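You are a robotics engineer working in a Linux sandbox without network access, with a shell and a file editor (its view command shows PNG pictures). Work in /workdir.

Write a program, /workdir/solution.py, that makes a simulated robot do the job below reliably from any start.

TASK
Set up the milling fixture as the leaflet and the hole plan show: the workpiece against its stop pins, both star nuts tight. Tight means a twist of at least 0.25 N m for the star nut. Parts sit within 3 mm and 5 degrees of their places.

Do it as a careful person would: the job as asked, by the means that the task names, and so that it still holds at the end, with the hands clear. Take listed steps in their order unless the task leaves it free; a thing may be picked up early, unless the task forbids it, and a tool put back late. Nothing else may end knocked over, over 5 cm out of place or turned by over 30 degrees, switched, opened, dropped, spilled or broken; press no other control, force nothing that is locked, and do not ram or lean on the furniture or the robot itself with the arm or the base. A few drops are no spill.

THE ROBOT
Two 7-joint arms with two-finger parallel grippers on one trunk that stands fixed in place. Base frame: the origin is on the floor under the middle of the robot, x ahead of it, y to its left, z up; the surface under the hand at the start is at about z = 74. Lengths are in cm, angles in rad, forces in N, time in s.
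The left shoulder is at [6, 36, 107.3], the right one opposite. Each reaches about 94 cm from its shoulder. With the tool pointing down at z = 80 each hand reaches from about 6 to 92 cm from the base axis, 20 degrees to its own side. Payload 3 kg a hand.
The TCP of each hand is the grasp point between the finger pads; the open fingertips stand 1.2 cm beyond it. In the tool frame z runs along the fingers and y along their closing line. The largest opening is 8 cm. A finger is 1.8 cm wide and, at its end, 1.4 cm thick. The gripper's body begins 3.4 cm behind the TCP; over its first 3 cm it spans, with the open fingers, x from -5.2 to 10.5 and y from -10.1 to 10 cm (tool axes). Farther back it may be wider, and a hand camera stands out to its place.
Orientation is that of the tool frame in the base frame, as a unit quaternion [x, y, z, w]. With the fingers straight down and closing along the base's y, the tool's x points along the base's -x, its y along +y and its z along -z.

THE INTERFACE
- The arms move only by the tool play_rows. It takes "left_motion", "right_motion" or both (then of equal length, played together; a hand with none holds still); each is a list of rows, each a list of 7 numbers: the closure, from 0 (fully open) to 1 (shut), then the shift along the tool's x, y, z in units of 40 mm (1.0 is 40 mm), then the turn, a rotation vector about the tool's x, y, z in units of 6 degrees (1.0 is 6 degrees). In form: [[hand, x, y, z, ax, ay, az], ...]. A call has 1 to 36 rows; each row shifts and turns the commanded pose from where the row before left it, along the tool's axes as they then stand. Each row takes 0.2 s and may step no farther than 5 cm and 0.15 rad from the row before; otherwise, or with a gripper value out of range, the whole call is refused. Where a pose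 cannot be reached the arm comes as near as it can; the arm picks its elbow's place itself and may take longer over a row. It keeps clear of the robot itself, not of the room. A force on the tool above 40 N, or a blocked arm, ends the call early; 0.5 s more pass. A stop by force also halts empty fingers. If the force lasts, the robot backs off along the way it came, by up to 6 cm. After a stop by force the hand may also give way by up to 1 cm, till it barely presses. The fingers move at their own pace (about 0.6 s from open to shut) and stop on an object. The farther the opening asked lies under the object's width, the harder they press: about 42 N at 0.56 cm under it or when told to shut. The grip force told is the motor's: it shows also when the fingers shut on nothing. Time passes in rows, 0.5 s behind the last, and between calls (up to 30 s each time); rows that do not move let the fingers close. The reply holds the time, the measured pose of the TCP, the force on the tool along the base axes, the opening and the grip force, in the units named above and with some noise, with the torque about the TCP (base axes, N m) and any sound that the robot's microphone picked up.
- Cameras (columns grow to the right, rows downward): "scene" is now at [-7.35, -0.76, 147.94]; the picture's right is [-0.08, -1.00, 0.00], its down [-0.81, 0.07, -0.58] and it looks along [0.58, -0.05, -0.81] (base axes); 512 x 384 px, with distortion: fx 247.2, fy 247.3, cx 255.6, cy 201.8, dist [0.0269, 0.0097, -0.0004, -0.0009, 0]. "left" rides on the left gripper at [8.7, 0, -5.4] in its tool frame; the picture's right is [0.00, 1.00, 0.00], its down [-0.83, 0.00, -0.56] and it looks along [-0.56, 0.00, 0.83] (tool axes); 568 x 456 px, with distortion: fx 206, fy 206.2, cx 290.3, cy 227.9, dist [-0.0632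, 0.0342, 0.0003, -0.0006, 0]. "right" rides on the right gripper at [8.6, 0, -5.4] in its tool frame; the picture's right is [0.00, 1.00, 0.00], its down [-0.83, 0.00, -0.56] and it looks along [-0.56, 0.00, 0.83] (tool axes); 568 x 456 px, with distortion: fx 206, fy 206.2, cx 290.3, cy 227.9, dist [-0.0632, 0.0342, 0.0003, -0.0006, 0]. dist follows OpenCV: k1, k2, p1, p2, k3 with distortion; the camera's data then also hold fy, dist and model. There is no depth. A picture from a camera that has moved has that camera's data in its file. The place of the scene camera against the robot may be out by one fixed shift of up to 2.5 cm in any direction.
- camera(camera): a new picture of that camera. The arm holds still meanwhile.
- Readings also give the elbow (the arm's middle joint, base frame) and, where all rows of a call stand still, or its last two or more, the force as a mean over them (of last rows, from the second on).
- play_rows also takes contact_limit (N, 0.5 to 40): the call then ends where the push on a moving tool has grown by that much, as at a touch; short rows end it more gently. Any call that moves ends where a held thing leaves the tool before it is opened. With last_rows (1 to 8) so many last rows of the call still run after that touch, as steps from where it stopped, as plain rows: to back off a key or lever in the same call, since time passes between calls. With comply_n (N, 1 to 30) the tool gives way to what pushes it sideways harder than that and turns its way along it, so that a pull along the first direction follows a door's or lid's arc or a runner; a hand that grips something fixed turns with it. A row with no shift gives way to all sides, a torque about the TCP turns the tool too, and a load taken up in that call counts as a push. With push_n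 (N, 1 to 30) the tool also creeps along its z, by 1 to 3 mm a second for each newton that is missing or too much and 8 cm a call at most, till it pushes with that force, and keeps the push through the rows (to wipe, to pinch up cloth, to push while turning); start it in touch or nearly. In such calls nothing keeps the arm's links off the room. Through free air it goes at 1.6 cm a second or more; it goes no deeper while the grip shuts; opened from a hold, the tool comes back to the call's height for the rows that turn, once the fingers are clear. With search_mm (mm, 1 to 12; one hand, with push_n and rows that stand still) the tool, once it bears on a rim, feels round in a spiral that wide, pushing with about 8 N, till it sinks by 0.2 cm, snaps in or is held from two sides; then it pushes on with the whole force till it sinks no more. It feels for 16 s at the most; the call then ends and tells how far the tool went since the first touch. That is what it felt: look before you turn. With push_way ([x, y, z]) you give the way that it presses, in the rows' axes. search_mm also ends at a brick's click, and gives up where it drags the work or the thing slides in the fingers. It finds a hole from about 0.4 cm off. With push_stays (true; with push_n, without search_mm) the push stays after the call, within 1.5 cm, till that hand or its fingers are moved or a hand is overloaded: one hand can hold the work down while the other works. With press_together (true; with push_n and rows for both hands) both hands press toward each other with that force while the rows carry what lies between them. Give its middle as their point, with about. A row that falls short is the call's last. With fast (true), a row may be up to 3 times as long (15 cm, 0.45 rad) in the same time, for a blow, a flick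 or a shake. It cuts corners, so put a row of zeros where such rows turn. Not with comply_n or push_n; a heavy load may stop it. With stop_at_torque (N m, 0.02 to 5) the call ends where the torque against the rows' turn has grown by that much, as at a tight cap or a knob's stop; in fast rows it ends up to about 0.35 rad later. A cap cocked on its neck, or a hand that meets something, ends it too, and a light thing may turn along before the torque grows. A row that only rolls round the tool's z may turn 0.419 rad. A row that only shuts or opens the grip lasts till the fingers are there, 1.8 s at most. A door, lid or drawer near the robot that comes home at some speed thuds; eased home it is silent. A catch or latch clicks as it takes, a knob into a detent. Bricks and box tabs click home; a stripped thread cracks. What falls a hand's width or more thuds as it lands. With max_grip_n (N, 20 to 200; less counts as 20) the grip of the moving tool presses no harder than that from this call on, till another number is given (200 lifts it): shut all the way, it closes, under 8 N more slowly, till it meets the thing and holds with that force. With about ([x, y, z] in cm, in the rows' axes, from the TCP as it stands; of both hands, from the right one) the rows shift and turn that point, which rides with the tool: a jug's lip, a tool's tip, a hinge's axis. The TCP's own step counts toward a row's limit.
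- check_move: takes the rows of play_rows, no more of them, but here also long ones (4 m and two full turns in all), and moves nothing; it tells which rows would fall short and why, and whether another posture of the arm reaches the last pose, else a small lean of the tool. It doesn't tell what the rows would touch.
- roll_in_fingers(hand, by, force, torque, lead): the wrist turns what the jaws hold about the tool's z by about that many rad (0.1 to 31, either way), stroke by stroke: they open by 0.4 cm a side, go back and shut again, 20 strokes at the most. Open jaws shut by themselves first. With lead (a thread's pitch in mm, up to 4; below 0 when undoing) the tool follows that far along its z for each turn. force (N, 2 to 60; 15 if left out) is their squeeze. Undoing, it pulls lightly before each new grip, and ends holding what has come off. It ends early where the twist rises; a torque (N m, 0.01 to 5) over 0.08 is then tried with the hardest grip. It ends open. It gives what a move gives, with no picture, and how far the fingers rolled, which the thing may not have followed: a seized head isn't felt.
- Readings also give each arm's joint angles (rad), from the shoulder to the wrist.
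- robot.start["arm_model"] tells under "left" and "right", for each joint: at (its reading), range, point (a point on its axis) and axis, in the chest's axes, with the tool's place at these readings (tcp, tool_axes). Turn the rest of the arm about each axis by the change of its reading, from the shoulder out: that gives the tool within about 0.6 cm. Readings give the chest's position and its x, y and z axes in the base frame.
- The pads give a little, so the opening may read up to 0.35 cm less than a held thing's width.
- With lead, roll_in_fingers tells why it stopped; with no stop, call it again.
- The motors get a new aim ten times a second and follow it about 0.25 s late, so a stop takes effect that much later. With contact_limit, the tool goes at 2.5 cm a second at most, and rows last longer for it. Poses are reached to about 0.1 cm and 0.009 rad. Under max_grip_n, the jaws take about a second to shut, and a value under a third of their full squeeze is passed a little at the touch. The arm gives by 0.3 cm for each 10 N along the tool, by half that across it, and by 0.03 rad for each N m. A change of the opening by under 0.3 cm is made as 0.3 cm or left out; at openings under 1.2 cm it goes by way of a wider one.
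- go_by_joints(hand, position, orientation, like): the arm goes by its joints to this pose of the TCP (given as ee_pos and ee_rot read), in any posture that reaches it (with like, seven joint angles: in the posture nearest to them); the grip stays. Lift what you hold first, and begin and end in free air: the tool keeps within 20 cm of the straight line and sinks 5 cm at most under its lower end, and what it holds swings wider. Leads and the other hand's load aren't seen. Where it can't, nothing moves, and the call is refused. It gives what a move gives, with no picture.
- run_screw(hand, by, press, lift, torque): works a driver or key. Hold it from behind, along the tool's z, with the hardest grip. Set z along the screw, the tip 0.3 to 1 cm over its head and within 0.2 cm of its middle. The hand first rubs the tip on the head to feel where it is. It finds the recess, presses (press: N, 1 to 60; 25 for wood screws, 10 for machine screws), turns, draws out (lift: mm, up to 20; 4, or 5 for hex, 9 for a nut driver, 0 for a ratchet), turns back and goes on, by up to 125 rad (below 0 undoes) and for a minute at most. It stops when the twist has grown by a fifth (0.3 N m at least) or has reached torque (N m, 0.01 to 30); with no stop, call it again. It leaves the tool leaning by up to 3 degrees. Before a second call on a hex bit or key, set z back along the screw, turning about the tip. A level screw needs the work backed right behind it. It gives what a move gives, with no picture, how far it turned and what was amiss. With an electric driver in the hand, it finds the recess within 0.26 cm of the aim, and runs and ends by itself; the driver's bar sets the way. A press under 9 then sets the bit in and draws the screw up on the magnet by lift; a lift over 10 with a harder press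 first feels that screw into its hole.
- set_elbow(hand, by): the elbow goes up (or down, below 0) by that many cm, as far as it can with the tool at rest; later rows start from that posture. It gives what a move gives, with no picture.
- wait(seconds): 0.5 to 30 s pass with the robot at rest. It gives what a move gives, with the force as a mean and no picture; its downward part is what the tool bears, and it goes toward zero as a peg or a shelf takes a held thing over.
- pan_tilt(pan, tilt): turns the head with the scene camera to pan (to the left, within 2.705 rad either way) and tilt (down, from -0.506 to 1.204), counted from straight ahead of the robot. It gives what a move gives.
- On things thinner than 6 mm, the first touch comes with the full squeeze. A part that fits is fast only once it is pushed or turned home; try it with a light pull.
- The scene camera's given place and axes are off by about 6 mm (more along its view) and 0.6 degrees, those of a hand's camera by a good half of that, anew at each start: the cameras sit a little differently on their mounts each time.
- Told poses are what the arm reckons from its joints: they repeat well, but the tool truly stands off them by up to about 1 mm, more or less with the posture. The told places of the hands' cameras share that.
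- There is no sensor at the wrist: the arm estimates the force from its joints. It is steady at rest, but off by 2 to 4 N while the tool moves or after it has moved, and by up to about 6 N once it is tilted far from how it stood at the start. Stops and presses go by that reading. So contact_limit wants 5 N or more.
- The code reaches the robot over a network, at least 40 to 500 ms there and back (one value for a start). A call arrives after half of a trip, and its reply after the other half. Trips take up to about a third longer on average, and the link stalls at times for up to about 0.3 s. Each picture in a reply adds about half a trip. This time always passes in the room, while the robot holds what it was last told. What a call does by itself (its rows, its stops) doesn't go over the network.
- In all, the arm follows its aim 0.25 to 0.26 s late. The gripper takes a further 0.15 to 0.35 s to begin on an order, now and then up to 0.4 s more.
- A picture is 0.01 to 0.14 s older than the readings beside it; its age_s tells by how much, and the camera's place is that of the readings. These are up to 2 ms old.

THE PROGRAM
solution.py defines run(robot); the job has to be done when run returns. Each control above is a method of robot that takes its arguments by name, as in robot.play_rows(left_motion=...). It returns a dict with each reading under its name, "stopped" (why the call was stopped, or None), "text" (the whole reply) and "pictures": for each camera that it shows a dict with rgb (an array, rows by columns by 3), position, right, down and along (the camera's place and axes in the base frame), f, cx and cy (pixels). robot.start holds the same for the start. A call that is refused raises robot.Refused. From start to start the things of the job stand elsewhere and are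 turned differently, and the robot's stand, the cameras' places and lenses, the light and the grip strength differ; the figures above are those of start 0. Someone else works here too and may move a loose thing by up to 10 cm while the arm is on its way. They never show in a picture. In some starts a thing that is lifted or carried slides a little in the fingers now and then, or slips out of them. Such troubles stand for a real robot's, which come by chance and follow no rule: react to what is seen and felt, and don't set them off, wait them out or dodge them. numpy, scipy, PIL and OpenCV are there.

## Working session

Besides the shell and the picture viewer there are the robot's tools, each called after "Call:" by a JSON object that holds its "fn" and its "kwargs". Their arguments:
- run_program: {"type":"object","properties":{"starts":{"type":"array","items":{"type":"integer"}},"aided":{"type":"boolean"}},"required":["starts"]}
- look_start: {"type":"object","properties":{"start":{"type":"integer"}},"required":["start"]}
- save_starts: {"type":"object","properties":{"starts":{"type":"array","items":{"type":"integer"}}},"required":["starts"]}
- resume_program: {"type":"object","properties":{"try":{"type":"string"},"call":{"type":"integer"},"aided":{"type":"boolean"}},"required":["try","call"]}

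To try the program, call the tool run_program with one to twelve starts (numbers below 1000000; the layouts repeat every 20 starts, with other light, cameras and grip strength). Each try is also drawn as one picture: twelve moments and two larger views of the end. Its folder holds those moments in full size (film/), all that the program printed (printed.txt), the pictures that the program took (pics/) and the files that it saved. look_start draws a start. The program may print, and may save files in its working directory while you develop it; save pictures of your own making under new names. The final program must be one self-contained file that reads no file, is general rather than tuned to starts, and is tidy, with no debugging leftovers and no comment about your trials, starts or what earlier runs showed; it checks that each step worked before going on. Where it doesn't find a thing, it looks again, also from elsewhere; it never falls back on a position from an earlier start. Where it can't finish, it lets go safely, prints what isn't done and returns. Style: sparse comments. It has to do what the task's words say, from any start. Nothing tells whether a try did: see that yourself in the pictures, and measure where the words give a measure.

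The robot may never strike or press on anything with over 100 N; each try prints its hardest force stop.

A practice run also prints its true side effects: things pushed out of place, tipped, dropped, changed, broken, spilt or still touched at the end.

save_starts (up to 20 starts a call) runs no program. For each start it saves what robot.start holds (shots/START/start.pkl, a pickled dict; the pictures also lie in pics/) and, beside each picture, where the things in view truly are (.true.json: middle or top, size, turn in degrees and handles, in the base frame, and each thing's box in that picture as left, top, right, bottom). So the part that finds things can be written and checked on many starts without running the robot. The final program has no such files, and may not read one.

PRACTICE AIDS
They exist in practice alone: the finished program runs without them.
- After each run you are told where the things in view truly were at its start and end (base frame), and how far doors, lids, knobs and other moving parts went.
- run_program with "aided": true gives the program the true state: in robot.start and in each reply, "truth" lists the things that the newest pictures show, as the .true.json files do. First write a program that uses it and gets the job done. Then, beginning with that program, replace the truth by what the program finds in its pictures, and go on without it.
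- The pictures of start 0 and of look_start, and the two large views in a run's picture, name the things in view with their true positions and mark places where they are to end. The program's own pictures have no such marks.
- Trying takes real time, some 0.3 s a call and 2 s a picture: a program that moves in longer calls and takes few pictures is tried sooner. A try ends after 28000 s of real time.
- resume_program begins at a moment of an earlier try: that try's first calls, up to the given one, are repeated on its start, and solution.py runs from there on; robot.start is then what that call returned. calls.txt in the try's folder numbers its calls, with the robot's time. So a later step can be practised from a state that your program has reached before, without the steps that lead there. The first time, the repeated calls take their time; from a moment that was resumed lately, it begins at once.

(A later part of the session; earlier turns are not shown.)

```bash
cd /workdir && cat src/e_arm.py src/f_plan.py
```

```text
FOLDED = 22.0  # least distance from shoulder to wrist at which the elbow stays up
SIGHT = ry(-0.98)  # tool axes, turned so that z runs from the camera to the fingers


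class Link:
    """The robot with its latest readings."""

    def __init__(self, robot):
        self.robot, self.last = robot, robot.start

    def call(self, name, **arguments):
        try:
            self.last = getattr(self.robot, name)(**arguments)
        except self.robot.Refused as refusal:
            raise Trouble(f"{name} was refused: {refusal}") from None
        return self.last


class Arm:
    """One arm: its readings, its commanded pose, its moves and what it holds."""

    def __init__(self, link, side):
        self.link, self.side = link, side
        self.sign = 1 if side == "left" else -1
        model = link.robot.start["arm_model"][side]
        self.shoulder = np.array(link.last["chest position"]) + model["point"][0]
        self.roll_range = model["range"][6]
        self.mount, self.bias, self.wood = np.zeros(6), np.zeros(3), np.zeros(3)
        self.closure, self.parked = 0.0, False
        self.held = self.held_width = self.held_look = None
        self.resync()

    def read(self, name):
        return self.link.last[f"{self.side}_{name}"]

    @property
    def p(self):
        return self.read("ee_pos") + self.bias

    @property
    def R(self):
        return Rotation.from_quat(self.read("ee_rot")).as_matrix()

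    def resync(self):
        self.aim_p, self.aim_R = self.p, self.R

    def posture(self, p, R):
        """Shoulder to wrist distance, wrist bend and wrist roll of the elbow-up posture."""
        z = R[:, 2]
        out = p - 20.7 * z - self.shoulder
        n = ahead = unit(np.cross(np.cross(z, out * [1, 1, 0]), z))
        for _ in range(4):
            wrist = out - 8.8 * n
            d = norm(wrist)
            e = wrist / d
            drop = math.acos(np.clip((d * d + 39.28 ** 2 - 32.66 ** 2) / (2 * d * 39.28), -1, 1)) + 0.21
            fore = e * math.cos(drop) - unit(UP - e * e[2]) * math.sin(drop)
            n = unit(fore - z * (fore @ z) + ahead * max(0.3 - fore @ ahead, 0))
        roll = self.sign * math.atan2(-n @ R[:, 1], -n @ R[:, 0])
        middle = sum(self.roll_range) / 2
        return d, math.atan2(fore @ n, fore @ z), middle + wrap(roll - middle)

    def slack(self, p, R):
        """How comfortably a pose is reached; below zero it is not."""
        d, bend, roll = self.posture(p, R)
        across = min(self.sign * p[1] + 34, norm((p - self.shoulder * [1, -1, 1])[:2]) - 27) / 10
        return min((70.3 - d) / 10, (d - FOLDED) / 4, across, bend + 0.35, roll - self.roll_range[0] - 0.2, self.roll_range[1] - roll - 0.2)

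    def nearest(self, p, R):
        """The place, drawn towards the shoulder until it is in easy reach."""
        p = np.array(p, float)
        for _ in range(40):
            if self.posture(p, R)[0] > 67:
                p += unit((self.shoulder - p) * [1, 1, 0])
        return p

    def eased(self, p, R):
        """The orientation, leaned as far as it takes to keep the wrist off the shoulder."""
        axis = unit(np.cross(UP, p - self.shoulder))
        for _ in range(6):
            lack = FOLDED - 0.1 - self.posture(p, R)[0]
            if lack < 0.02:
                break
            R = rot(axis * lack / 20) @ R
        return R

    def path(self, stops, step=4.0, start=None):
        """Poses on the straight ways through these stops, turning the way round that the wrist allows."""
        poses, p0, R0, roll = [], self.aim_p if start is None else start, self.aim_R, self.read("joint angles")[6]
        for p1, R1 in stops:
            tip = swing(R0[:, 2], R1[:, 2])
            twist = heading(R0.T @ rot(tip).T @ R1)

            def leg(turn, n):
                return [(p0 + (p1 - p0) * s, rot(tip * s) @ R0 @ rz(turn * s)) for s in np.arange(1, n + 1) / n]

            rolls = np.unwrap([self.posture(*pose)[2] for pose in [(p0, R0)] + leg(twist, 5)])
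            roll += rolls[-1] - rolls[0]
            laps = round((sum(self.roll_range) / 2 - roll) / (2 * math.pi)) if abs(twist) > 0.25 else 0
            twist, roll = twist - self.sign * laps * 2 * math.pi, roll + laps * 2 * math.pi
            if norm(p1 - p0) > 0.005 or math.hypot(twist, norm(tip)) > 0.0005:
                poses += leg(twist, math.ceil(max(norm(p1 - p0) / step, math.hypot(twist, norm(tip)) / 0.135)))
                p0, R0 = poses[-1]
        return [(p, self.eased(p, R)) for p, R in poses]

    def in_rows(self, poses):
        """These poses with more put between them wherever a row would be too long."""
        steps, p0, R0 = [], self.aim_p, self.aim_R
        for p1, R1 in poses:
            turn = rotvec(R0.T @ R1)
            n = max(math.ceil(max(norm(p1 - p0) / 4.5, norm(turn) / 0.14)), 1)
            steps += [(p0 + (p1 - p0) * s, R0 @ rot(turn * s)) for s in np.arange(1, n + 1) / n]
            p0, R0 = p1, R1
        return steps

    def play(self, poses, **options):
        """Runs the commanded pose through these poses; False if the move was stopped or fell short."""
        self.parked, poses = False, self.in_rows(poses)
        for i in range(0, len(poses), 36):
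            rows, start = [], self.aim_p
            for p, R in poses[i:i + 36]:
                shift, turn = (p - self.aim_p) @ self.aim_R / 4, rotvec(self.aim_R.T @ R) / math.radians(6)
                rows.append([float(v) for v in (self.closure, *shift, *turn)])
                self.aim_p, self.aim_R = p, R
            reply = self.link.call("play_rows", **{self.side + "_motion": rows}, **options)
            short = any("out of reach" in key for key in reply)
            if short or set(options) - {"contact_limit"}:
                self.resync()
            elif reply["stopped"]:
                way = unit(self.aim_p - start)
                self.aim_p = self.aim_p + way * ((self.p - self.aim_p) @ way)
                if norm(self.aim_p - self.p) > 0.25 or norm(rotvec(self.aim_R.T @ self.R)) > 0.02:
                    self.resync()
            elif not options:
                self.aim_p = self.aim_p + 0.3 * (self.p - self.aim_p)
                self.aim_R = self.aim_R @ rot(0.3 * rotvec(self.aim_R.T @ self.R))
            self.check_hold()
            if short or reply["stopped"]:
                return False
        return True

    def check_hold(self):
        if self.held and self.read("width") < 0.5 * self.held_width:
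            name, self.held = self.held.shape.name, None
            raise Trouble(f"the {name} slipped out")

    def follow(self, poses):
        if not self.play(poses) and norm(self.p - poses[-1][0]) > 1.0:
            raise Stuck(f"the {self.side} arm did not get through")

    def move(self, *stops):
        self.follow(self.path(stops))

    def twisted(self, limit):
        angles = self.read("joint angles")
        return abs(angles[2]) > limit or abs(angles[4]) > 2.0

    def swing_to(self, p):
        """Goes by the joints to the plain elbow-up posture at this place."""
        like = [-self.sign * math.atan2(*(p - self.shoulder)[1::-1]), -0.3, 0.0, 2.6, 0.0, 0.8, self.posture(p, DOWN)[2]]
        self.link.call("go_by_joints", hand=self.side, position=(p - self.bias).tolist(), orientation=[0.0, 1.0, 0.0, 0.0], like=like)
        self.resync()
        self.check_hold()

    def shift(self, by):
        self.move((self.aim_p + by, self.aim_R))

    def feel(self, p, R=None, limit=7.0, step=0.4):
        """A slow move that ends at a touch; True if it touched."""
        return not self.play(self.path([(p, self.aim_R if R is None else R)], step), contact_limit=limit)

    def approach(self, p, R, spare=0.1):
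        """A slow move through air that should be free but for its last bit; one touch may be a false alarm."""
        for _ in range(2):
            if not self.feel(p, R) or norm(self.p - p) < spare:
                return
        raise Trouble("the hand met something on its way")

    def trim(self, p, tolerance=0.05):
        """Works off the joints' friction error in free air."""
        for _ in range(3):
            error = p - self.p
            if not tolerance < norm(error * [1, 1, 0.5]) < 0.6 or self.feel(self.aim_p + 0.7 * error):
                return

    def stay(self, rows=1, **options):
        return self.play([(self.aim_p, self.aim_R)] * rows, **options)

    def set_gap(self, width):
        self.closure = float(np.clip(1 - width / 8, 0, 1))

    def open_to(self, width):
        self.held = None
        self.set_gap(width)
        self.stay()

    def look(self):
        picture = self.link.robot.camera(camera=self.side)["pictures"][self.side]
        view = View({**picture, "position": picture["position"] + self.bias}, self.mount)
        view.wood = self.wood
        view.mask_hand(self.p, self.R, self.read("width"))
        return view

    def shut_on(self, part, width):
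        """Grips a part and notes how it sits and looks in the fingers."""
        self.open_to(0.0)
        if abs(self.read("width") - width) > 0.45:
            raise Trouble(f"the fingers missed the {part.shape.name}")
        held = part.within(self.p, self.R)
        across = held.R[:, 1] * np.sign(held.R[1, 1]) if part.shape in (CLAMP, WORK) else unit(SIDE - held.R[:, 2] * held.R[1, 2])
        square = rot(swing(across, SIDE)) if across[1] > 0.95 else np.eye(3)
        held = held.moved(turn=square)
        self.held, self.held_width = held.moved(-SIDE * (held.cloud[:, 1].min() + held.cloud[:, 1].max()) / 2), self.read("width")
        self.held_look = self.seen_held(self.look(), self.held)

    def seen_held(self, view, guess):
        seen = guess.out_of(self.p, self.R).fit([view], GRIPPED, self.R @ SIGHT)
        result = seen.within(self.p, self.R)
        result.sharp = seen.sharp
        return result

    def follow_slide(self, view):
        """Corrects the held part's place if it has slid in the fingers; True if it has."""
        before = self.held_look
        still = before.out_of(self.p, self.R).judge([view])[0]
        now = max((self.seen_held(view, before.moved(SIGHT[:, 0] * s)) for s in (0.0, -0.3, 0.3, -0.6, 0.6, 0.9)), key=lambda q: q.sharp)
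        slide, turn = (now.centre - before.centre) * [1, 0, 1], rotvec(now.R @ before.R.T)[1]
        if now.sharp < max(0.7 * before.sharp, 1.3 * still) or abs(slide @ SIGHT[:, 0]) < 0.1:
            return False
        self.held, self.held_look = self.held.moved(slide, ry(turn)), now
        return True


ROOMY = 0.15
FINGERS, BODY = slice(3), slice(3, None)
PLACE, PASS, SHIFT = range(3)


def hand_blocks(gap):
    """Low and high corners of the gripper's blocks in the tool frame, for its half with y above zero."""
    w = gap / 2
    return np.array([
        [(-0.9, w, -0.6), (0.9, w + 1.5, TIP)],
        [(-1.0, w, -1.4), (1.0, w + 2.1, -0.6)],
        [(-1.1, w, -3.4), (1.1, w + 2.7, -1.4)],
        [(-1.8, 0, -10), (1.8, 10.1, -3.4)],
        [(-5.2, 0, -10), (0, 1.9, -4.3)],
        [(0, 0, -10), (10.5, 2.5, -4.7)],
        [(-5.5, 0, -25), (5.5, 5.5, -8.5)]])


def hand_points(gap, blocks=slice(None)):
    cube = np.array(list(itertools.product(np.linspace(0, 1, 5), repeat=3)))
    half = np.vstack([low + cube * (high - low) for low, high in hand_blocks(gap)[blocks]])
    return np.vstack([half, half * [1, -1, 1]])


def clearance(p, R, gap, points, table):
    """Distance from the gripper to the nearest point; what the fingertips stay above does not count for them."""
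    points = points[norm(points - p - 4 * UP) < 17]
    q = (points - p) @ R
    q[:, 1] = np.abs(q[:, 1])
    nearest = 3.0
    for i, (low, high) in enumerate(hand_blocks(gap)):
        bottom = p[2] + (corners(low, high) @ (R[2] * [1, np.sign(-R[2, 1]), 1])).min()
        near = q[points[:, 2] > bottom - 0.08] if i == 0 else q
        distances = norm(np.maximum(np.maximum(low - near, near - high), 0))
        nearest = min(nearest, distances.min(initial=3.0), bottom - table + (3.0 if i == 0 and bottom > table + 0.04 else 0))
    return nearest


class Grip:
    """A way to hold a shape: its pose in the tool frame, the width between the pads, a cost and what it is good for."""

    def __init__(self, shape, p, R, width, cost, use=PLACE):
        self.held = Part(shape, np.zeros(3), np.eye(3)).within(np.array(p, float), R)
        self.width, self.cost, self.use = width, cost, use


def upright_grips(shape):
    low = max(shape.grip_low + (0.17 if shape is WASHER else 0.25), shape.grip_high - 1.7) + 0.1 * (shape is WORK)
    heights = [(low, 0.0)] + [(low + 0.7, 0.1)] * (shape.grip_high - low > 1.6)
    leans = (0.0, 0.25, -0.2, 0.45, 0.62) if shape in PINS else (0.0, 0.2, -0.15, 0.38)
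    sides = [(0.0, shape.width, 0.0)] + [(math.pi, shape.width, 0.0)] * (shape is CLAMP) + [(shape.flat, 2 * shape.radius, 0.5)] * (shape is NUT)
    return [Grip(shape, (0, 0, z + TIP * math.cos(lean) + 0.9 * abs(math.sin(lean))), tool_frame(yaw, lean), width, cost + more + abs(lean))
            for yaw, width, more in sides for z, cost in heights for lean in leans]


def fallen_grips(shape):
    """Grips on a part that has fallen over: by the stem to pass it on, by the head or the ends just to shift it."""
    if shape not in PINS + (NUT,):
        return []
    stem, side = np.ptp(shape.prisms[0][0][:, 1]), rz(shape.flat)
    grips = [Grip(shape, (0, 0, shape.grip_low - 0.25 - TIP), np.eye(3), stem, 0.0, PASS)]
    for way, lean, deep in itertools.product((-1, 1), (0.0, 0.3, -0.27), (min(shape.radius - 0.2, 0.8), 0.35)):
        R, x, cost = ry(way * (LYING + lean)) @ DOWN, way * (TIP - deep), abs(lean) - 0.5 * deep
        z = shape.grip_low - 0.3 - (corners((-0.9, 0, -0.5), (0.9, 0, TIP)) @ R[2]).max()
        grips.append(Grip(shape, side @ (x, 0, z), side @ R, stem, cost + 0.1 * (way > 0), PASS))
        if shape in PINS:
            grips += [Grip(shape, (x, 0, shape.centre[2] + TIP * math.sin(lean)), R, shape.width, cost, SHIFT)]
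            ends = ry(way * LYING) @ DOWN @ rz(math.pi / 2)
            grips += [Grip(shape, ends @ (aside, 0, deep - TIP) + UP * shape.height / 2, ends, shape.height, cost + 0.2 + abs(aside), SHIFT)
                      for aside in (0.0, -0.45, 0.45) if not lean]
    return grips


def presses(part):
    """Poses of the part in the frame of a shut hand whose fingertips rest on it."""
    top = np.array([*part.centre[:2], part.cloud[:, 2].max()])
    return [part.within(top + rz(yaw) @ [aside, 0, TIP * math.cos(lean) + 0.9 * abs(math.sin(lean))], tool_frame(yaw, lean))
            for yaw in np.arange(0, 2 * math.pi, math.pi / 8) for lean, aside in ((0.0, 0.0), (0.0, 0.5), (0.4, 0.8), (-0.25, -0.8))]


def tool_for(part, held):
    """The tool's pose that has a held part where this part is."""
    R = part.R @ held.R.T
    return part.p - R @ held.p, R


def spins(part, period):
    """The part in all turns about its own axis that come to the same."""
    R = part.R if period else rz(math.atan2(part.R[1, 2], part.R[0, 2]) if part.tilt > 0.03 else 0.0) @ ry(part.tilt)
    period = period or math.pi / 12
    return [Part(part.shape, part.p, R @ rz(a), part.floor) for a in np.arange(0, 2 * math.pi - 0.01, period)]


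def best_pose(arm, parts, held, width, points, table):
    """Of these turns of a part, the one where the hand has most room: its merit, the part and the room."""
    best = (-1.0, None, 0.0)
    points = points[norm(points - parts[0].centre) < 22]
    for part in parts:
        p, R = tool_for(part, held)
        if R[2, 2] > -0.8 or abs(R[2, 1]) > 0.3:
            continue
        slack = min(arm.slack(p, R), arm.slack(p + 3 * UP, R))
        if slack > 0:
            room = clearance(p, R, width + 0.7, points, table)
            strain = 0.4 * max(0.5 - slack, 0) + 0.008 * max(5 - arm.sign * p[1], 0) + 0.02 * norm(rotvec(arm.R.T @ R)) + 0.5 * abs(R[2, 1])
            merit = (min(room, 0.9) + 0.05 * room) * (1 - strain)
            best = max(best, (merit, part, room), key=lambda q: q[0])
    return best


def meeting(giver, taker, grip, place):
    """The giver's pose, and the turn of its part, for passing the part at this place with both hands leaning alike."""
    options = []
    for part in spins(giver.held, giver.held.shape.period):
        p, R = tool_for(part, grip.held)
        fingers, body = (clearance(p, R, grip.width + 1.6, hand_points(giver.held_width, blocks), -100.0) for blocks in (FINGERS, BODY))
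        lean = math.acos(np.clip(R[2, 2], -1, 1)) / 2
        pointing = np.array([0, -giver.sign * math.sin(lean), -math.cos(lean)])
        for twist in np.arange(0, 2 * math.pi, math.pi / 12):
            frame = rot(swing(-UP, pointing)) @ tool_frame(twist)
            origin = place - frame @ part.centre
            slack = min(giver.slack(origin, frame), taker.slack(origin + frame @ p, frame @ R), 0.5)
            facing = (frame @ R)[:, 2] @ (pointing * [1, -1, 1])
            options.append((min(body, 2.0) + 2 * min(fingers, 0.2) + 3 * slack + 10 * facing, origin, frame, part))
    return max(options, key=lambda q: q[0])[1:]
```

```bash
cd /workdir && cat src/g_job.py
```

```text
HOLE_PLAN = (
    (PAD, ("C3", "B5", "C7"), -SHANK),
    (STOP, ("B2", "D3", "D7"), -SHANK),
    (WORK, ("C5",), 1.2),
    (HEEL, ("C1", "C9"), -SHANK),
    (CLAMP, STUDS, 3.0),
    (WASHER, STUDS, 4.2),
    (NUT, STUDS, 5.0),
    (SETTER, ("A8",), -SHANK),
    (BALL, ("E1",), -SHANK),
)
WORK_MIDDLE = (-0.05, -0.85, 0.0)
TORQUE = 0.45
LEAD = 1.25


class Job:
    def __init__(self, robot):
        self.link = Link(robot)
        self.arms = [Arm(self.link, side) for side in ("right", "left")]
        self.todo = [(shape, hole, seat) for shape, holes, seat in HOLE_PLAN for hole in holes]
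        self.bench, self.distances, self.misses = None, itertools.cycle((25, 21, 28)), 0

    def other(self, arm):
        return self.arms[arm is self.arms[0]]

    def wanted(self):
        shapes = [shape for shape, _, _ in self.todo]
        return {shape: shapes.count(shape) for shape in shapes}

    def goal(self, shape, hole, seat):
        bench = self.bench
        p = bench.hole(hole, seat) + bench.R @ WORK_MIDDLE * (shape is WORK)
        return Part(shape, p, bench.R @ rz(math.pi * (hole == STUDS[0])), bench.middle[2])

    def solids(self, but=None):
        return np.vstack([self.bench.obstacles(but), self.bench.walls])

    # Moving about

    def travel(self, arm, p, R, above=0.0):
        """Across to a place, or to at least that much above it; a load is carried low and slowly."""
        skyline, body = self.bench.skyline(), hand_points(8 * (1 - arm.closure))
        body, margin, step = (np.vstack([body, arm.held.cloud]), 1.3, 3.0) if arm.held else (body, 3.5, 4.0)

        def raised(q, turn):
            points = q + body @ turn.T
            return q + UP * max((skyline(points) - points[:, 2]).max() + margin, 0)

        def route(back):
            stops = [(first - [back, 0, 0], arm.aim_R), (last - [back, 0, 0], R), (last, R)]
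            poses = [(first, arm.eased(first, arm.aim_R))] + arm.path(stops, step, first)
            levels = ndimage.maximum_filter1d([raised(*pose)[2] for pose in poses], 3)
            return [(np.array([q[0], q[1], z]), turn) for (q, turn), z in zip(poses, levels)]

        def room(poses):
            return min([1.5] + [clearance(*pose, 8.0, self.bench.walls, 0.0) for pose in poses[1:-1]])

        first, last = raised(arm.aim_p, arm.aim_R), raised(p + UP * above, R)
        poses = max(map(route, (0, 4, 9)), key=room)
        if poses[0][0][2] > arm.aim_p[2] + 0.5:
            arm.follow(arm.path(poses[:1], step))
        end = last if above else p
        arm.follow(poses[1:] + [(end, arm.eased(end, R))])

    def park(self, arm):
        if arm.parked:
            return
        place = arm.shoulder + [24, 28 * arm.sign, -9]
        try:
            self.travel(arm, place, DOWN) if self.bench else arm.move((place, DOWN))
        except Stuck:
            arm.play([(arm.aim_p + 12 * UP, arm.aim_R)])
        if arm.twisted(0.5) or norm(arm.p - place) > 2:
            arm.swing_to(place)
        arm.parked = True

    def take_turn(self, arm):
        """Clears the way for this arm."""
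        self.park(self.other(arm))
        if arm.twisted(1.2):
            self.park(arm)

    def look_at(self, arm, target, yaw, lean, distance):
        """A picture of a place, from as near this side and distance as the arm can get."""
        R = tool_frame(yaw, lean)
        p = arm.nearest(target - R @ [8.65 - 0.39 * distance, 0, 0.92 * distance - 5.4], R)
        while clearance(p, R, 8.0, self.bench.walls, 0.0) < 2.0:
            p[0] -= 1
        self.take_turn(arm)
        arm.set_gap(8.0)
        with contextlib.suppress(Stuck):
            self.travel(arm, p, R)
        return arm.look()

    def look_round(self, arm, target, distance):
        ahead = math.atan2(*(target - arm.shoulder)[1::-1])
        sides = ((1.4, 0.3), (0.0, 0.6), (-0.7, 0.0), (-1.9, 0.3))
        return [self.look_at(arm, target, ahead + arm.sign * turn, lean, distance) for turn, lean in sides]

    def sweep(self, arm, spots, distance):
        middle = self.bench.middle
        return [self.look_at(arm, np.array([middle[0] + x, middle[1] + arm.sign * y, self.bench.table]), 0.0, 0.3, distance) for x, y in spots]

    # Finding things

    def find_plate(self):
        arm = self.arms[0]
        self.park(self.other(arm))
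        for x, y, z in ((40, -5, 97), (40, 15, 97), (40, -25, 97), (52, -5, 97), (52, 15, 99), (52, -25, 99), (36, -5, 102)):
            arm.move((np.array([x, y, z], float), tool_frame(0.0, 0.15)))
            grid = find_grid(arm.look(), TABLE + PLATE_THICK)
            if grid:
                return grid
        raise Trouble("the grid plate was not found")

    def get_bearings(self):
        """Calibrates each hand's camera on the plate and surveys the table."""
        self.bench = Bench(*self.find_plate())
        found = []
        for arm in self.arms:
            views = []
            for distance in (24, 28, 21):
                views += self.look_round(arm, self.bench.middle, distance)
                views += self.sweep(arm, ((-13, 10), (6, 20), (-13, 30), (6, 40), (-10, 48)), distance + 6)
                result = calibrate(views, self.bench.middle[2])
                if result:
                    break
            else:
                raise Trouble(f"the {arm.side} camera could not be set against the plate")
            arm.mount, arm.wood = result[0], wood_tone(views, *result[1:])
            found.append((views, *result[1:]))
        middle = (found[0][1] + found[1][1]) / 2
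        self.bench = Bench(middle, found[0][2] + wrap(found[1][2] - found[0][2]) / 2)
        for arm, (views, own, _) in zip(self.arms, found):
            arm.bias = middle - own
            arm.aim_p = arm.aim_p + arm.bias
            for view in views:
                view.p, view.wood = view.p + arm.bias, arm.wood
        views = found[0][0] + found[1][0]
        self.bench.map_room(views)
        self.bench.update(views, self.wanted(), self.bench.low, self.bench.high)

    def survey(self, shape):
        bench, distance = self.bench, next(self.distances)
        spots = [(x, y) for i, y in enumerate(range(3, 60, 13)) for x in (-15, 8)[::1 - 2 * (i % 2)]]
        views = [view for arm in sorted(self.arms, key=lambda a: a.parked) for view in self.sweep(arm, spots, distance)]
        bench.map_room(views)
        bench.update(views, self.wanted(), bench.low, bench.high, shape, [part for part in bench.loose if part.score < SURE])

    def hunt(self, place, shape):
        """Looks for a part that has gone astray: round this place first, then on the whole table."""
        bench, arm = self.bench, max(self.arms, key=lambda a: a.sign * place[1] - 20 * a.parked)
        place = np.append(np.clip(place[:2], bench.low + 5, bench.high - 5), bench.support(place))
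        views = self.look_round(arm, place, 23)
        if bench.over(place, bench.blocks[0], 4.0):
            if not bench.shows_plate(views):
                bench.follow_plate(self.look_round(arm, bench.middle, 28))
            bench.plate_checked = True
        bench.update(views, self.wanted(), place[:2] - 17, place[:2] + 17, shape)
        if bench.missing(shape, self.wanted()):
            self.survey(shape)

    # Taking things up

    def placing(self, arm, goal, held, width):
        """The best turn of a goal for this hold; a star nut has to sit on the wrist's axis."""
        if goal.shape is NUT and (held.R[2, 2] > -0.999 or norm(held.p[:2]) > 0.15):
            return -1.0, None, 0.0
        turns = spins(goal, 0.0 if goal.shape is NUT else goal.shape.period)
        return best_pose(arm, turns, held, width, self.solids(), self.bench.table)

    def choose(self, goal):
        """The arm, part and grip that serve this goal best; what lies on the plate goes first."""
        bench, shape, options, places = self.bench, goal.shape, [], {}
        grips = upright_grips(shape) + fallen_grips(shape)
        for part in (q for q in bench.loose if q.shape is shape):
            points, turns = self.solids(part), spins(part, shape.period)
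            urgency = 3 * min(part.score, 0.45) + 9 * (part.score > SURE and bench.over(part.centre, bench.blocks[0]))
            for arm, grip in itertools.product(self.arms, grips):
                merit, turned, room = best_pose(arm, turns, grip.held, max(grip.width, 1.4), points, bench.table)
                if merit < ROOMY:
                    continue
                if grip.use == PLACE and (arm, grip) not in places:
                    places[arm, grip] = self.placing(arm, goal, grip.held, grip.width)[0]
                place = places.get((arm, grip), 0.0)
                worth = min(merit, place) + 0.2 * (merit + place) if place > ROOMY else merit - 3 - 1.5 * (grip.use == SHIFT)
                options.append((worth + urgency - grip.cost - 0.15 * arm.parked, arm, part, grip, turned, room))
        return max(options, key=lambda q: q[0])[1:] if options else None

    def pick(self, arm, part, grip, turned, room):
        bench, spin = self.bench, part.R.T @ turned.R
        gap = min(max(grip.width, 1.4) + 0.7 + 2 * np.clip(room - 0.4, 0, 0.6), 8.0)

        def aim(views):
            seen = bench.track(part, views)
            if not seen:
                raise Trouble(f"the {part.shape.name} is not where it was")
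            R = seen.R @ spin if part.shape.period else rot(swing(turned.R[:, 2], seen.R[:, 2])) @ turned.R
            seen = Part(part.shape, seen.p, R)
            return (seen, *tool_for(seen, grip.held))

        self.take_turn(arm)
        arm.set_gap(8.0)
        self.travel(arm, *tool_for(turned, grip.held), above=8.0)
        views = [arm.look()]
        seen, p, R = aim(views)
        lift = unit(UP - R[:, 1] * R[2, 1]) * (max(seen.cloud[:, 2].max() - p[2], 0) + TIP + 0.8)
        arm.set_gap(gap)
        arm.move((p + lift + 2 * UP, R))
        arm.approach(p + lift, R)
        arm.trim(p + lift, 0.08)
        arm.approach(arm.aim_p - lift, R, 0.35)
        seen, p, R = aim(views + [arm.look()])
        if norm((p - arm.p)[:2]) > 0.11 or arm.link.last["stopped"]:
            arm.feel(arm.aim_p + [*(p - arm.p)[:2], 0.1 * bool(arm.link.last["stopped"])])
        arm.shut_on(seen, grip.width)
        bench.loose.remove(part)
        if part.cloud[:, 2].min() < bench.support(part.centre) - 0.5:
            arm.shift(seen.R[:, 2] * (SHANK + 0.3))

    def hand_over(self, giver):
        """Passes a part held by its stem to the other hand, which takes its head."""
        taker, grip = self.other(giver), upright_grips(giver.held.shape)[0]
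        origin, frame, turned = meeting(giver, taker, grip, np.array([self.bench.middle[0] - 8, 0.0, self.bench.table + 14]))
        p, R = tool_for(turned, grip.held)
        both = origin + np.vstack([hand_points(8.0), p + hand_points(8.0) @ R.T]) @ frame.T
        self.travel(giver, origin + UP * ((self.bench.skyline()(both) - both[:, 2]).max() + 4), frame)
        giver.follow_slide(giver.look())
        part = Part(turned.shape, giver.held.p, rot(swing(turned.R[:, 2], giver.held.R[:, 2])) @ turned.R).out_of(giver.p, giver.R)
        p, R = tool_for(part, grip.held)
        back = -R[:, 2] * (part.shape.height + 0.5)
        try:
            taker.set_gap(8.0)
            self.travel(taker, p + 4 * back + 3 * UP, R)
            taker.move((p + back, R))
            seen = part.moved().fit([taker.look()], NEARLY)
            part = seen if seen.sharp > SHARP else part
            p, R = tool_for(part, grip.held)
            taker.set_gap(grip.width + 1.6)
            taker.move((p + back, R))
            taker.trim(p + back, 0.08)
            taker.approach(taker.aim_p - back, R, 0.5)
            giver.check_hold()
            taker.shut_on(part, grip.width)
        finally:
            self.withdraw(giver if taker.held else taker, grip.width + 1.6)
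        taker.held_look = taker.seen_held(taker.look(), taker.held)
        return taker

    def withdraw(self, arm, gap):
        arm.open_to(gap)
        arm.shift(-arm.aim_R[:, 2] * 12)
        arm.move((arm.aim_p + [0, 6 * arm.sign, 3], tool_frame(-arm.sign * math.pi / 2)))
        self.park(arm)

    # Putting things down

    def lower(self, arm, goal, entry, guided):
        """Brings the held part to its goal; it has to find its hole or stud from entry cm above that."""
        def sight():
            view = arm.look()
            if arm.follow_slide(view) and guided and self.placing(arm, goal, arm.held, arm.held_width)[0] < 0:
                raise Trouble(f"the {goal.shape.name} has slid in the fingers")
            p, R = tool_for(goal, arm.held)
            return p + UP * (entry + 0.5), R, self.bench.drift(view) * guided

        def gap():
            return arm.held.out_of(arm.p, arm.R).p[2] - goal.p[2] - drift[2]

        self.travel(arm, *tool_for(goal, arm.held), above=entry + 2.5)
        for _ in range(3):
            over, R, drift = sight()
            arm.approach(over + drift, R)
            if guided:
                over, R, nearer = sight()
                drift = (drift + 3 * nearer) / 4
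                arm.feel(over + drift, R)
                arm.trim(over + drift)
            arm.feel(arm.aim_p - UP * (gap() + 0.5), step=0.25 if entry else 0.15)
            if gap() > 0.3 and entry:
                arm.stay(2, push_n=8.0, search_mm=3.5, push_way=(-arm.R[2]).tolist())
            if gap() < (0.75 if entry == SHANK else 0.4):
                return
            arm.shift(UP * (entry + 2.5 - gap()))
        raise Trouble(f"the {goal.shape.name} did not go home")

    def let_go(self, arm, room):
        arm.open_to(min(arm.held_width + 0.8 + 2 * np.clip(room - 0.4, 0, 0.4), 8.0))
        arm.shift(UP * 6)

    def set_down(self, arm, goal=None):
        """Stands the held part on a free spot, from where one of the arms can take it to its goal."""
        shape, table, points, options = arm.held.shape, self.bench.table, self.solids(), []
        grip_places = [(a, g) for a in self.arms for g in upright_grips(shape)[:2] if goal and self.placing(a, goal, g.held, g.width)[0] > ROOMY]
        upright = arm.held.R[2, 2] < -0.7
        for spot in self.bench.free_spots(8):
            for yaw in np.arange(0, 2 * math.pi, math.pi / 4):
                part = Part(shape, spot, rz(yaw) if upright else tool_frame(yaw) @ arm.held.R, table)
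                part.p += spot - [*part.centre[:2], part.cloud[:, 2].min()]
                if cKDTree(points[:, :2]).query(part.cloud[:, :2])[0].min() > 1.5:
                    merit, _, room = best_pose(arm, [part], arm.held, arm.held_width, points, table)
                    turns = spins(part, shape.period)[::1 if shape.period else 4]
                    onward = max([0.0] + [best_pose(a, turns, g.held, g.width, points, table)[0] for a, g in grip_places if merit > ROOMY])
                    options.append((merit + 2 * onward, part, room))
        merit, part, room = max(options, key=lambda q: q[0], default=(0.0, None, 0.0))
        if merit < ROOMY:
            arm.feel(arm.aim_p - UP * (arm.p[2] - table))
            self.let_go(arm, 0.0)
            raise Trouble(f"there was no open place for the {shape.name}")
        self.lower(arm, part, 0.0, False)
        arm.shift(UP * 0.05)
        self.let_go(arm, room)
        part.resting, part.score = True, 1.0
        self.bench.loose.append(part)

    def seat_workpiece(self, arm, goal):
        """Slides the workpiece up to its stop pins, then squares it with one finger."""
        along, back = self.bench.R[:, 0], self.bench.R[:, 1]
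        self.lower(arm, goal.moved(0.35 * (along - back)), 0.0, True)
        arm.feel(arm.aim_p + 0.1 * UP)
        arm.feel(arm.aim_p + 0.7 * back, step=0.1)
        arm.feel(arm.aim_p - 0.1 * back)
        arm.feel(arm.aim_p - 0.8 * along, step=0.1)
        arm.feel(arm.aim_p - 0.3 * UP, step=0.1)
        arm.open_to(arm.held_width + 1.4)
        arm.feel(arm.aim_p + 1.4 * back, limit=11.0, step=0.1)
        arm.shift(-0.7 * back)
        arm.shift(UP * 6)

    def run_down(self, arm, goal):
        """Starts the star nut on its stud and turns it until it is tight."""
        self.lower(arm, goal.moved(UP * (STUD_TOP - 5.0)), 0.0, True)
        arm.held = None
        for _ in range(5):
            reply = self.link.call("roll_in_fingers", hand=arm.side, by=25.0, torque=TORQUE, lead=LEAD)
            arm.resync()
            if "torque asked" in (reply["stopped"] or ""):
                break
        else:
            raise Trouble("the star nut did not get tight")
        arm.open_to(6.0)
        arm.shift(UP * 6)

    def at_goal(self, part, goal):
        turn = wrap(heading(goal.R.T @ part.R), goal.shape.period) if goal.shape in (WORK, CLAMP) else 0.0
        return part.sharp > SHARP and norm(part.centre - goal.centre) < (0.16 if goal.shape in PINS else 0.25) and part.tilt < 0.07 and abs(turn) < 0.07

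    def deliver(self, arm, goal):
        merit, turned, room = self.placing(arm, goal, arm.held, arm.held_width)
        if merit < 0.5 * ROOMY:
            self.set_down(arm, goal)
            return
        if goal.shape is WORK:
            self.seat_workpiece(arm, turned)
        elif goal.shape is NUT:
            self.run_down(arm, turned)
        else:
            self.lower(arm, turned, SHANK if goal.shape in PINS else self.bench.middle[2] + STUD_TOP - goal.p[2], True)
            self.let_go(arm, room)
        arm.open_to(8.0)
        view = arm.look()
        drift = self.bench.drift(view)
        guesses = spins(goal.moved(drift), 0.0)[:4] if goal.shape is NUT else [goal.moved(drift)]
        seen = max((guess.fit([view], FLAT) for guess in guesses), key=lambda q: q.sharp)
        seen.p -= drift
        if not self.at_goal(seen, goal):
            raise Trouble(f"the {goal.shape.name} is not seen in its place")
        self.bench.loose.append(seen)

    def drag(self, part):
        """Presses on a part that no grip can reach and draws it into the open."""
        bench, points, options = self.bench, self.solids(part), []
        for arm in self.arms:
            options += [(best_pose(arm, [part], held, -0.7, points, bench.table)[0], arm, held) for held in presses(part)]
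        merit, arm, held = max(options, key=lambda q: q[0])
        if merit < 0:
            raise Trouble(f"the {part.shape.name} is out of reach")
        p, R = tool_for(part, held)
        way = bench.way_out(part, lambda s: min(clearance(p + s, R, 0.0, points, bench.table), arm.slack(p + s, R)) > 0.1)
        self.take_turn(arm)
        arm.set_gap(0.0)
        self.travel(arm, p, R, above=2.0)
        if arm.feel(p - 0.8 * UP, R, step=0.25):
            arm.feel(arm.aim_p - 0.25 * UP, limit=15.0)
            arm.play(arm.path([(arm.aim_p + s, R) for s in way], 0.4), contact_limit=12.0)
        arm.shift(UP * 4)
        self.hunt(arm.p, part.shape)

    def recover(self, goal):
        arm = max(self.arms, key=lambda a: (a.held is not None, not a.parked))
        place = arm.p
        if arm.held:
            self.take_turn(arm)
            self.set_down(arm, goal)
        else:
            arm.open_to(min(max(arm.read("width") + 1.0, 3.0), 8.0))
        self.hunt(place, goal.shape)

    def attempt(self, goal):
        """One step towards this goal: a part taken up and put down, a drag, or a look."""
        choice, parts = self.choose(goal), [q for q in self.bench.loose if q.shape is goal.shape]
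        if choice and self.misses < 3:
            arm, part, grip = choice[:3]
            self.misses += 1
            self.pick(*choice)
            self.misses = 0
            arm = self.hand_over(arm) if grip.use == PASS else arm
            if grip.use == SHIFT or (part.shape is NUT and part.tilt > 0.05):
                self.set_down(arm, goal)
            else:
                self.deliver(arm, goal)
        elif parts:
            self.misses = 0
            self.drag(choice[1] if choice else max(parts, key=lambda q: q.score))
        else:
            self.survey(goal.shape)

    def install(self, step):
        upset = self.bench.plate_checked = False
        for _ in range(24):
            goal = self.goal(*step)
            done = [part for part in self.bench.loose if part.shape is goal.shape and self.at_goal(part, goal)]
            if done:
                self.bench.loose.remove(done[0])
                self.bench.placed.append(done[0])
                return
            try:
                self.recover(goal) if upset else self.attempt(goal)
                upset = False
            except Trouble as trouble:
                print(f"{trouble}; trying again")
                upset = True
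        raise Trouble(f"the {goal.shape.name} could not be put in")

    def work(self):
        self.get_bearings()
        while self.todo:
            self.install(self.todo[0])
            self.todo.pop(0)

    def stand_clear(self):
        for arm in self.arms:
            with contextlib.suppress(Trouble):
                if arm.held:
                    self.set_down(arm)
        for arm in self.arms:
            with contextlib.suppress(Trouble):
                self.park(arm)


def run(robot):
    job = Job(robot)
    try:
        job.work()
    except Trouble as trouble:
        print(f"Stopped: {trouble}. Not done: " + ", ".join(f"{shape.name} {hole}" for shape, hole, _ in job.todo))
    job.stand_clear()
```

```bash
cd /workdir; ls runs; cat dev/trace.py dev/drop.py; cat lv why
```

```text
002_start8
003_start0
004_start0
005_start0
006_start1
006_start3
006_start8
007_start0
008_start0
009_start0
010_start2
010_start8
011_start0
011_start2
011_start5
011_start8
012_start14
013_start12
013_start7
014_start0
014_start3
014_start8
015_start21
015_start24
015_start26
015_start29
015_start30
015_start34
015_start36
015_start39
016_start42
016_start43
016_start45
016_start46
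016_start47
016_start50
016_start51
016_start52
016_start53
016_start54
016_start55
016_start57
017_start60
017_start61
017_start62
017_start63
017_start64
017_start65
017_start66
017_start67
017_start68
017_start69
017_start70
017_start71
018_start72
018_start73
018_start74
018_start75
018_start76
018_start77
018_start78
018_start79
018_start81
018_start85
018_start86
018_start91


import builtins, pickle, traceback, time as _t
PARK = {}; LOG = []; SHOTS = []; JOB = []
def print(*a):
    LOG.append('!! ' + ' '.join(str(x) for x in a)); builtins.print(*a)
def log(*a):
    t = JOB[0].link.last['time'] if JOB else 0
    LOG.append(f'{t:6.1f} ' + ' '.join(fmt(x) for x in a))
def fmt(x):
    if isinstance(x, Part): return f'<{x.shape.name} {fmt(x.p)} t{math.degrees(x.tilt):.0f} h{math.degrees(heading(x.R)):.0f} s{x.score:.2f} e{x.sharp:.2f}{"r" * x.resting}>'
    if isinstance(x, Shape): return x.name
    if isinstance(x, Arm): return x.side
    if isinstance(x, Grip): return f'grip({fmt(x.held.p)} c{x.cost:.2f} u{x.use})'
    if isinstance(x, View): return f'#{getattr(x, "n", "")}'
    if isinstance(x, np.ndarray):
        if x.shape == (3, 3): return f'R(y{math.degrees(heading(x @ DOWN)):.0f} l{math.degrees(math.acos(np.clip(-x[2, 2], -1, 1))):.0f})'
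        return '[' + ' '.join(f'{v:.2f}' for v in x.ravel()[:10]) + ']'
    if isinstance(x, (float, np.floating)): return f'{x:.2f}'
    if isinstance(x, (list, tuple)): return '(' + ' '.join(fmt(v) for v in x) + ')'
    if isinstance(x, dict): return '{' + ' '.join(f'{getattr(k, "name", k)}:{fmt(v)}' for k, v in x.items()) + '}'
    return str(x)
def traced(cls, name, before=False, after=None):
    f = getattr(cls, name)
    def g(self, *a, **k):
        if before: log('>', name, *a)
        r = f(self, *a, **k)
        x = after(self, r, a) if after else None
        if x: log(' ', name, *x)
        return r
    setattr(cls, name, g)
_init = Job.__init__
TRUTH = [None]
class Proxy:
    def __init__(s, r): s.r = r
    def __getattr__(s, n): return getattr(s.r, n)
    def camera(s, **k):
        r = s.r.camera(**k); TRUTH[0] = r.get('truth'); return r
def __init(self, robot): _init(self, Proxy(robot)); JOB.append(self)
Job.__init__ = __init
_look = Arm.look
def __look(self):
    v = _look(self); v.n = len(SHOTS)
    SHOTS.append(dict(side=self.side, mount=self.mount, bias=self.bias, wood=self.wood, p=self.p, R=self.R, width=self.read('width'), told=v.told_p, time=self.link.last['time'], truth=TRUTH[0]))
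    return v
Arm.look = __look
_call = Link.call
NCALL = [0]
def __call(self, name, **k):
    r = _call(self, name, **k); side = k.get('hand') or ('left' if 'left_motion' in k else 'right')
    extra = [f'{a[:70]}:{str(b)[:90]}' for a, b in r.items() if a not in self.robot.start and 'joints allow' not in a and 'mean' not in a and 'stopped in row' not in a and 'stops so far' not in a and a != 'truth']
    if r['stopped'] or extra or name != 'play_rows' or 'push_n' in k:
        log('    ', name, side, {a: b for a, b in k.items() if 'motion' not in a and a != 'hand'}, r[side + '_ee_pos'], r[side + '_wrist_force'], 'w', r[side + '_width'], (r['stopped'] or '')[:60], *extra)
    return r
Link.call = __call
for n in ('install', 'pick', 'hand_over', 'set_down', 'hunt', 'survey', 'run_down', 'drag'): traced(Job, n, True)
traced(Job, 'lower', True, lambda s, r, a: [a[0].held.out_of(a[0].p, a[0].R), a[0].R, 'q', a[0].read('joint angles')])
traced(Job, 'at_goal', False, lambda s, r, a: [r, a[0], a[0].centre - a[1].centre] if norm(a[0].centre - a[1].centre) < 3 else [])
traced(Job, 'park', False, lambda s, r, a: [a[0], a[0].read('joint angles')] if a[0].read('joint angles') != PARK.get(a[0]) and not PARK.update({a[0]: a[0].read('joint angles')}) and abs(a[0].read('joint angles')[2]) > 0.7 else [])
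traced(Arm, 'swing_to', True)
traced(Bench, 'follow_plate', False, lambda s, r, a: [s.middle, heading(s.R)])
traced(Job, 'get_bearings', False, lambda s, r, a: [s.bench.middle] + [[x.mount, x.bias, x.wood] for x in s.arms])
traced(Bench, 'track', False, lambda s, r, a: [a[1], r])
traced(Bench, 'drift', False, lambda s, r, a: [a[0], r])
traced(Bench, 'update', False, lambda s, r, a: [a[0], a[4:5]] + ['\n          ' + fmt(q) for q in s.loose])
traced(Arm, 'shut_on', False, lambda s, r, a: [s.R, s.held_width, s.held, s.held_look])
UPD = []
_upd = Bench.update
def __upd(self, views, wanted, low, high, astray=None, known=()):
    pk = lambda L: [(q.shape.name, q.p, q.R, q.floor, q.score, q.sharp, q.resting) for q in L]
    UPD.append(dict(views=[v.n for v in views], wanted={k.name: n for k, n in wanted.items()}, low=low, high=high, astray=astray and astray.name, loose=pk(self.loose), placed=pk(self.placed), blocks=list(self.blocks), top=np.packbits(self.top), walls=self.walls, middle=self.middle, R=self.R))
    t = _t.process_time(); _upd(self, views, wanted, low, high, astray, known); UPD[-1].update(after=pk(self.loose), cpu=_t.process_time() - t)
Bench.update = __upd
_seen = Arm.follow_slide
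def __seen(self, view):
    h, b = self.held, self.held_look; n = self.seen_held(view, b); r = _seen(self, view)
    log('  slide', view, n.centre - b.centre, math.degrees(rotvec(n.R @ b.R.T)[1]), n.sharp, *(['SLID', self.held.centre - h.centre, math.degrees(rotvec(self.held.R @ h.R.T)[1]), self.held_look.sharp] if self.held is not h else []))
    return r
Arm.follow_slide = __seen
_survey = Job.survey; NS = [0]
def __survey(self, shape):
    NS[0] += 1
    if NS[0] > 5: raise SystemError('too many surveys')
    return _survey(self, shape)
Job.survey = __survey
_run = run
def run(robot):
    try: _run(robot)
    except Exception: LOG.append(traceback.format_exc()); builtins.print(traceback.format_exc()[-600:])
    finally:
        log('END cpu', _t.process_time())
        open('log.txt', 'w').write('\n'.join(LOG))
        b = JOB[0].bench
        pickle.dump(dict(shots=SHOTS, updates=UPD, middle=b and b.middle, yaw=b and heading(b.R)), open('shots.pkl', 'wb'))

import random as _r
DROP = dict(rows=None, n=0)
_shut = Arm.shut_on
def __shut(self, part, width):
    _shut(self, part, width)
    if not DROP['n']: _r.seed(int(1000 * sum(self.p))); DROP['n'] = 1
    DROP['rows'] = _r.randint(3, 18) if _r.random() < DROP_P and DROP['n'] <= DROP_MAX and part.shape is not WORK else None
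Arm.shut_on = __shut
_play = Arm.play
def __play(self, poses, **options):
    if self.held and DROP['rows'] is not None and not options and not JOB[0].other(self).held:
        poses = self.in_rows(poses)
        if len(poses) > DROP['rows'] + 2:
            k, DROP['rows'] = DROP['rows'], None; DROP['n'] += 1
            rows = []
            for i, (p, R) in enumerate(poses[:k + 3]):
                rows.append([1.0 if i < k else 1 - (self.held_width + 0.5) / 8, *((p - self.aim_p) @ self.aim_R / 4), *(rotvec(self.aim_R.T @ R) / math.radians(6))])
                self.aim_p, self.aim_R = p, R
            rows += [[rows[-1][0], 0, 0, 0, 0, 0, 0]] * 3
            self.parked = False
            self.link.call('play_rows', **{self.side + '_motion': [[float(v) for v in r] for r in rows]})
            print('DROP', self.held.shape.name, fmt(self.held.out_of(self.p, self.R).p))
            self.resync(); name, self.held = self.held.shape.name, None
            raise Trouble(f'the {name} slipped out')
        DROP['rows'] = max(DROP['rows'] - len(poses), 0)
    return _play(self, poses, **options)
Arm.play = __play
DROP_P, DROP_MAX = 0.3, 6
DROP_P, DROP_MAX = 0.35, 7
_inst = Job.install
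def __inst(self, step):
    b = self.bench
    if 'k' not in DROP: DROP['k'] = _r.Random(int(1000 * sum(b.middle))).randint(0, 30)
    if 17 - len(self.todo) == DROP['k'] and DROP['k'] < 9:
        arm = self.arms[0]; self.take_turn(arm); p = b.hole('C8', 5.0); R = tool_frame(math.pi / 2)
        arm.set_gap(3.0); self.travel(arm, p, R, above=3); arm.move((p, R)); arm.open_to(0.0)
        arm.play(arm.path([(p + [-1.0, -2.2, 0], R)], 0.3)); arm.open_to(4.0); arm.shift(6 * UP); print('PLATE PULLED', fmt(arm.p - p))
    return _inst(self, step)
Job.install = __inst
#!/bin/sh
# lv run pattern n : compact log incl. non-elbow lines from the first match on
grep -v '^          \|elbow\|drift #\|  slide #.*[0-9]$\| park ' /workdir/runs/$1/log.txt | sed 's/stopped in row \([0-9]*\) ([a-z]* hand): the force on the tool change.*/TOUCH r\1/; s/stops so far[^N]*N//; s/play_rows//; s/  */ /g; s/ s0.00 e0.00//g; s/; trying again//' | uniq | awk -v p="$2" 'index($0,p){f=1} f' | head -${3:-30} | cut -c1-${W:-190}
#!/bin/sh
# why run pattern before after [nth]
grep -v '^          ' /workdir/runs/$1/log.txt | grep -v 'drift #' | sed 's/stopped in row \([0-9]*\) ([a-z]* hand): the force on the tool changed.*/TOUCH r\1/; s/stops so far[^N]*N//; s/play_rows//; s/  */ /g' | uniq | grep -m${5:-1} -B${3:-6} -A${4:-3} -e "$2" | cut -c1-${W:-230}
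```

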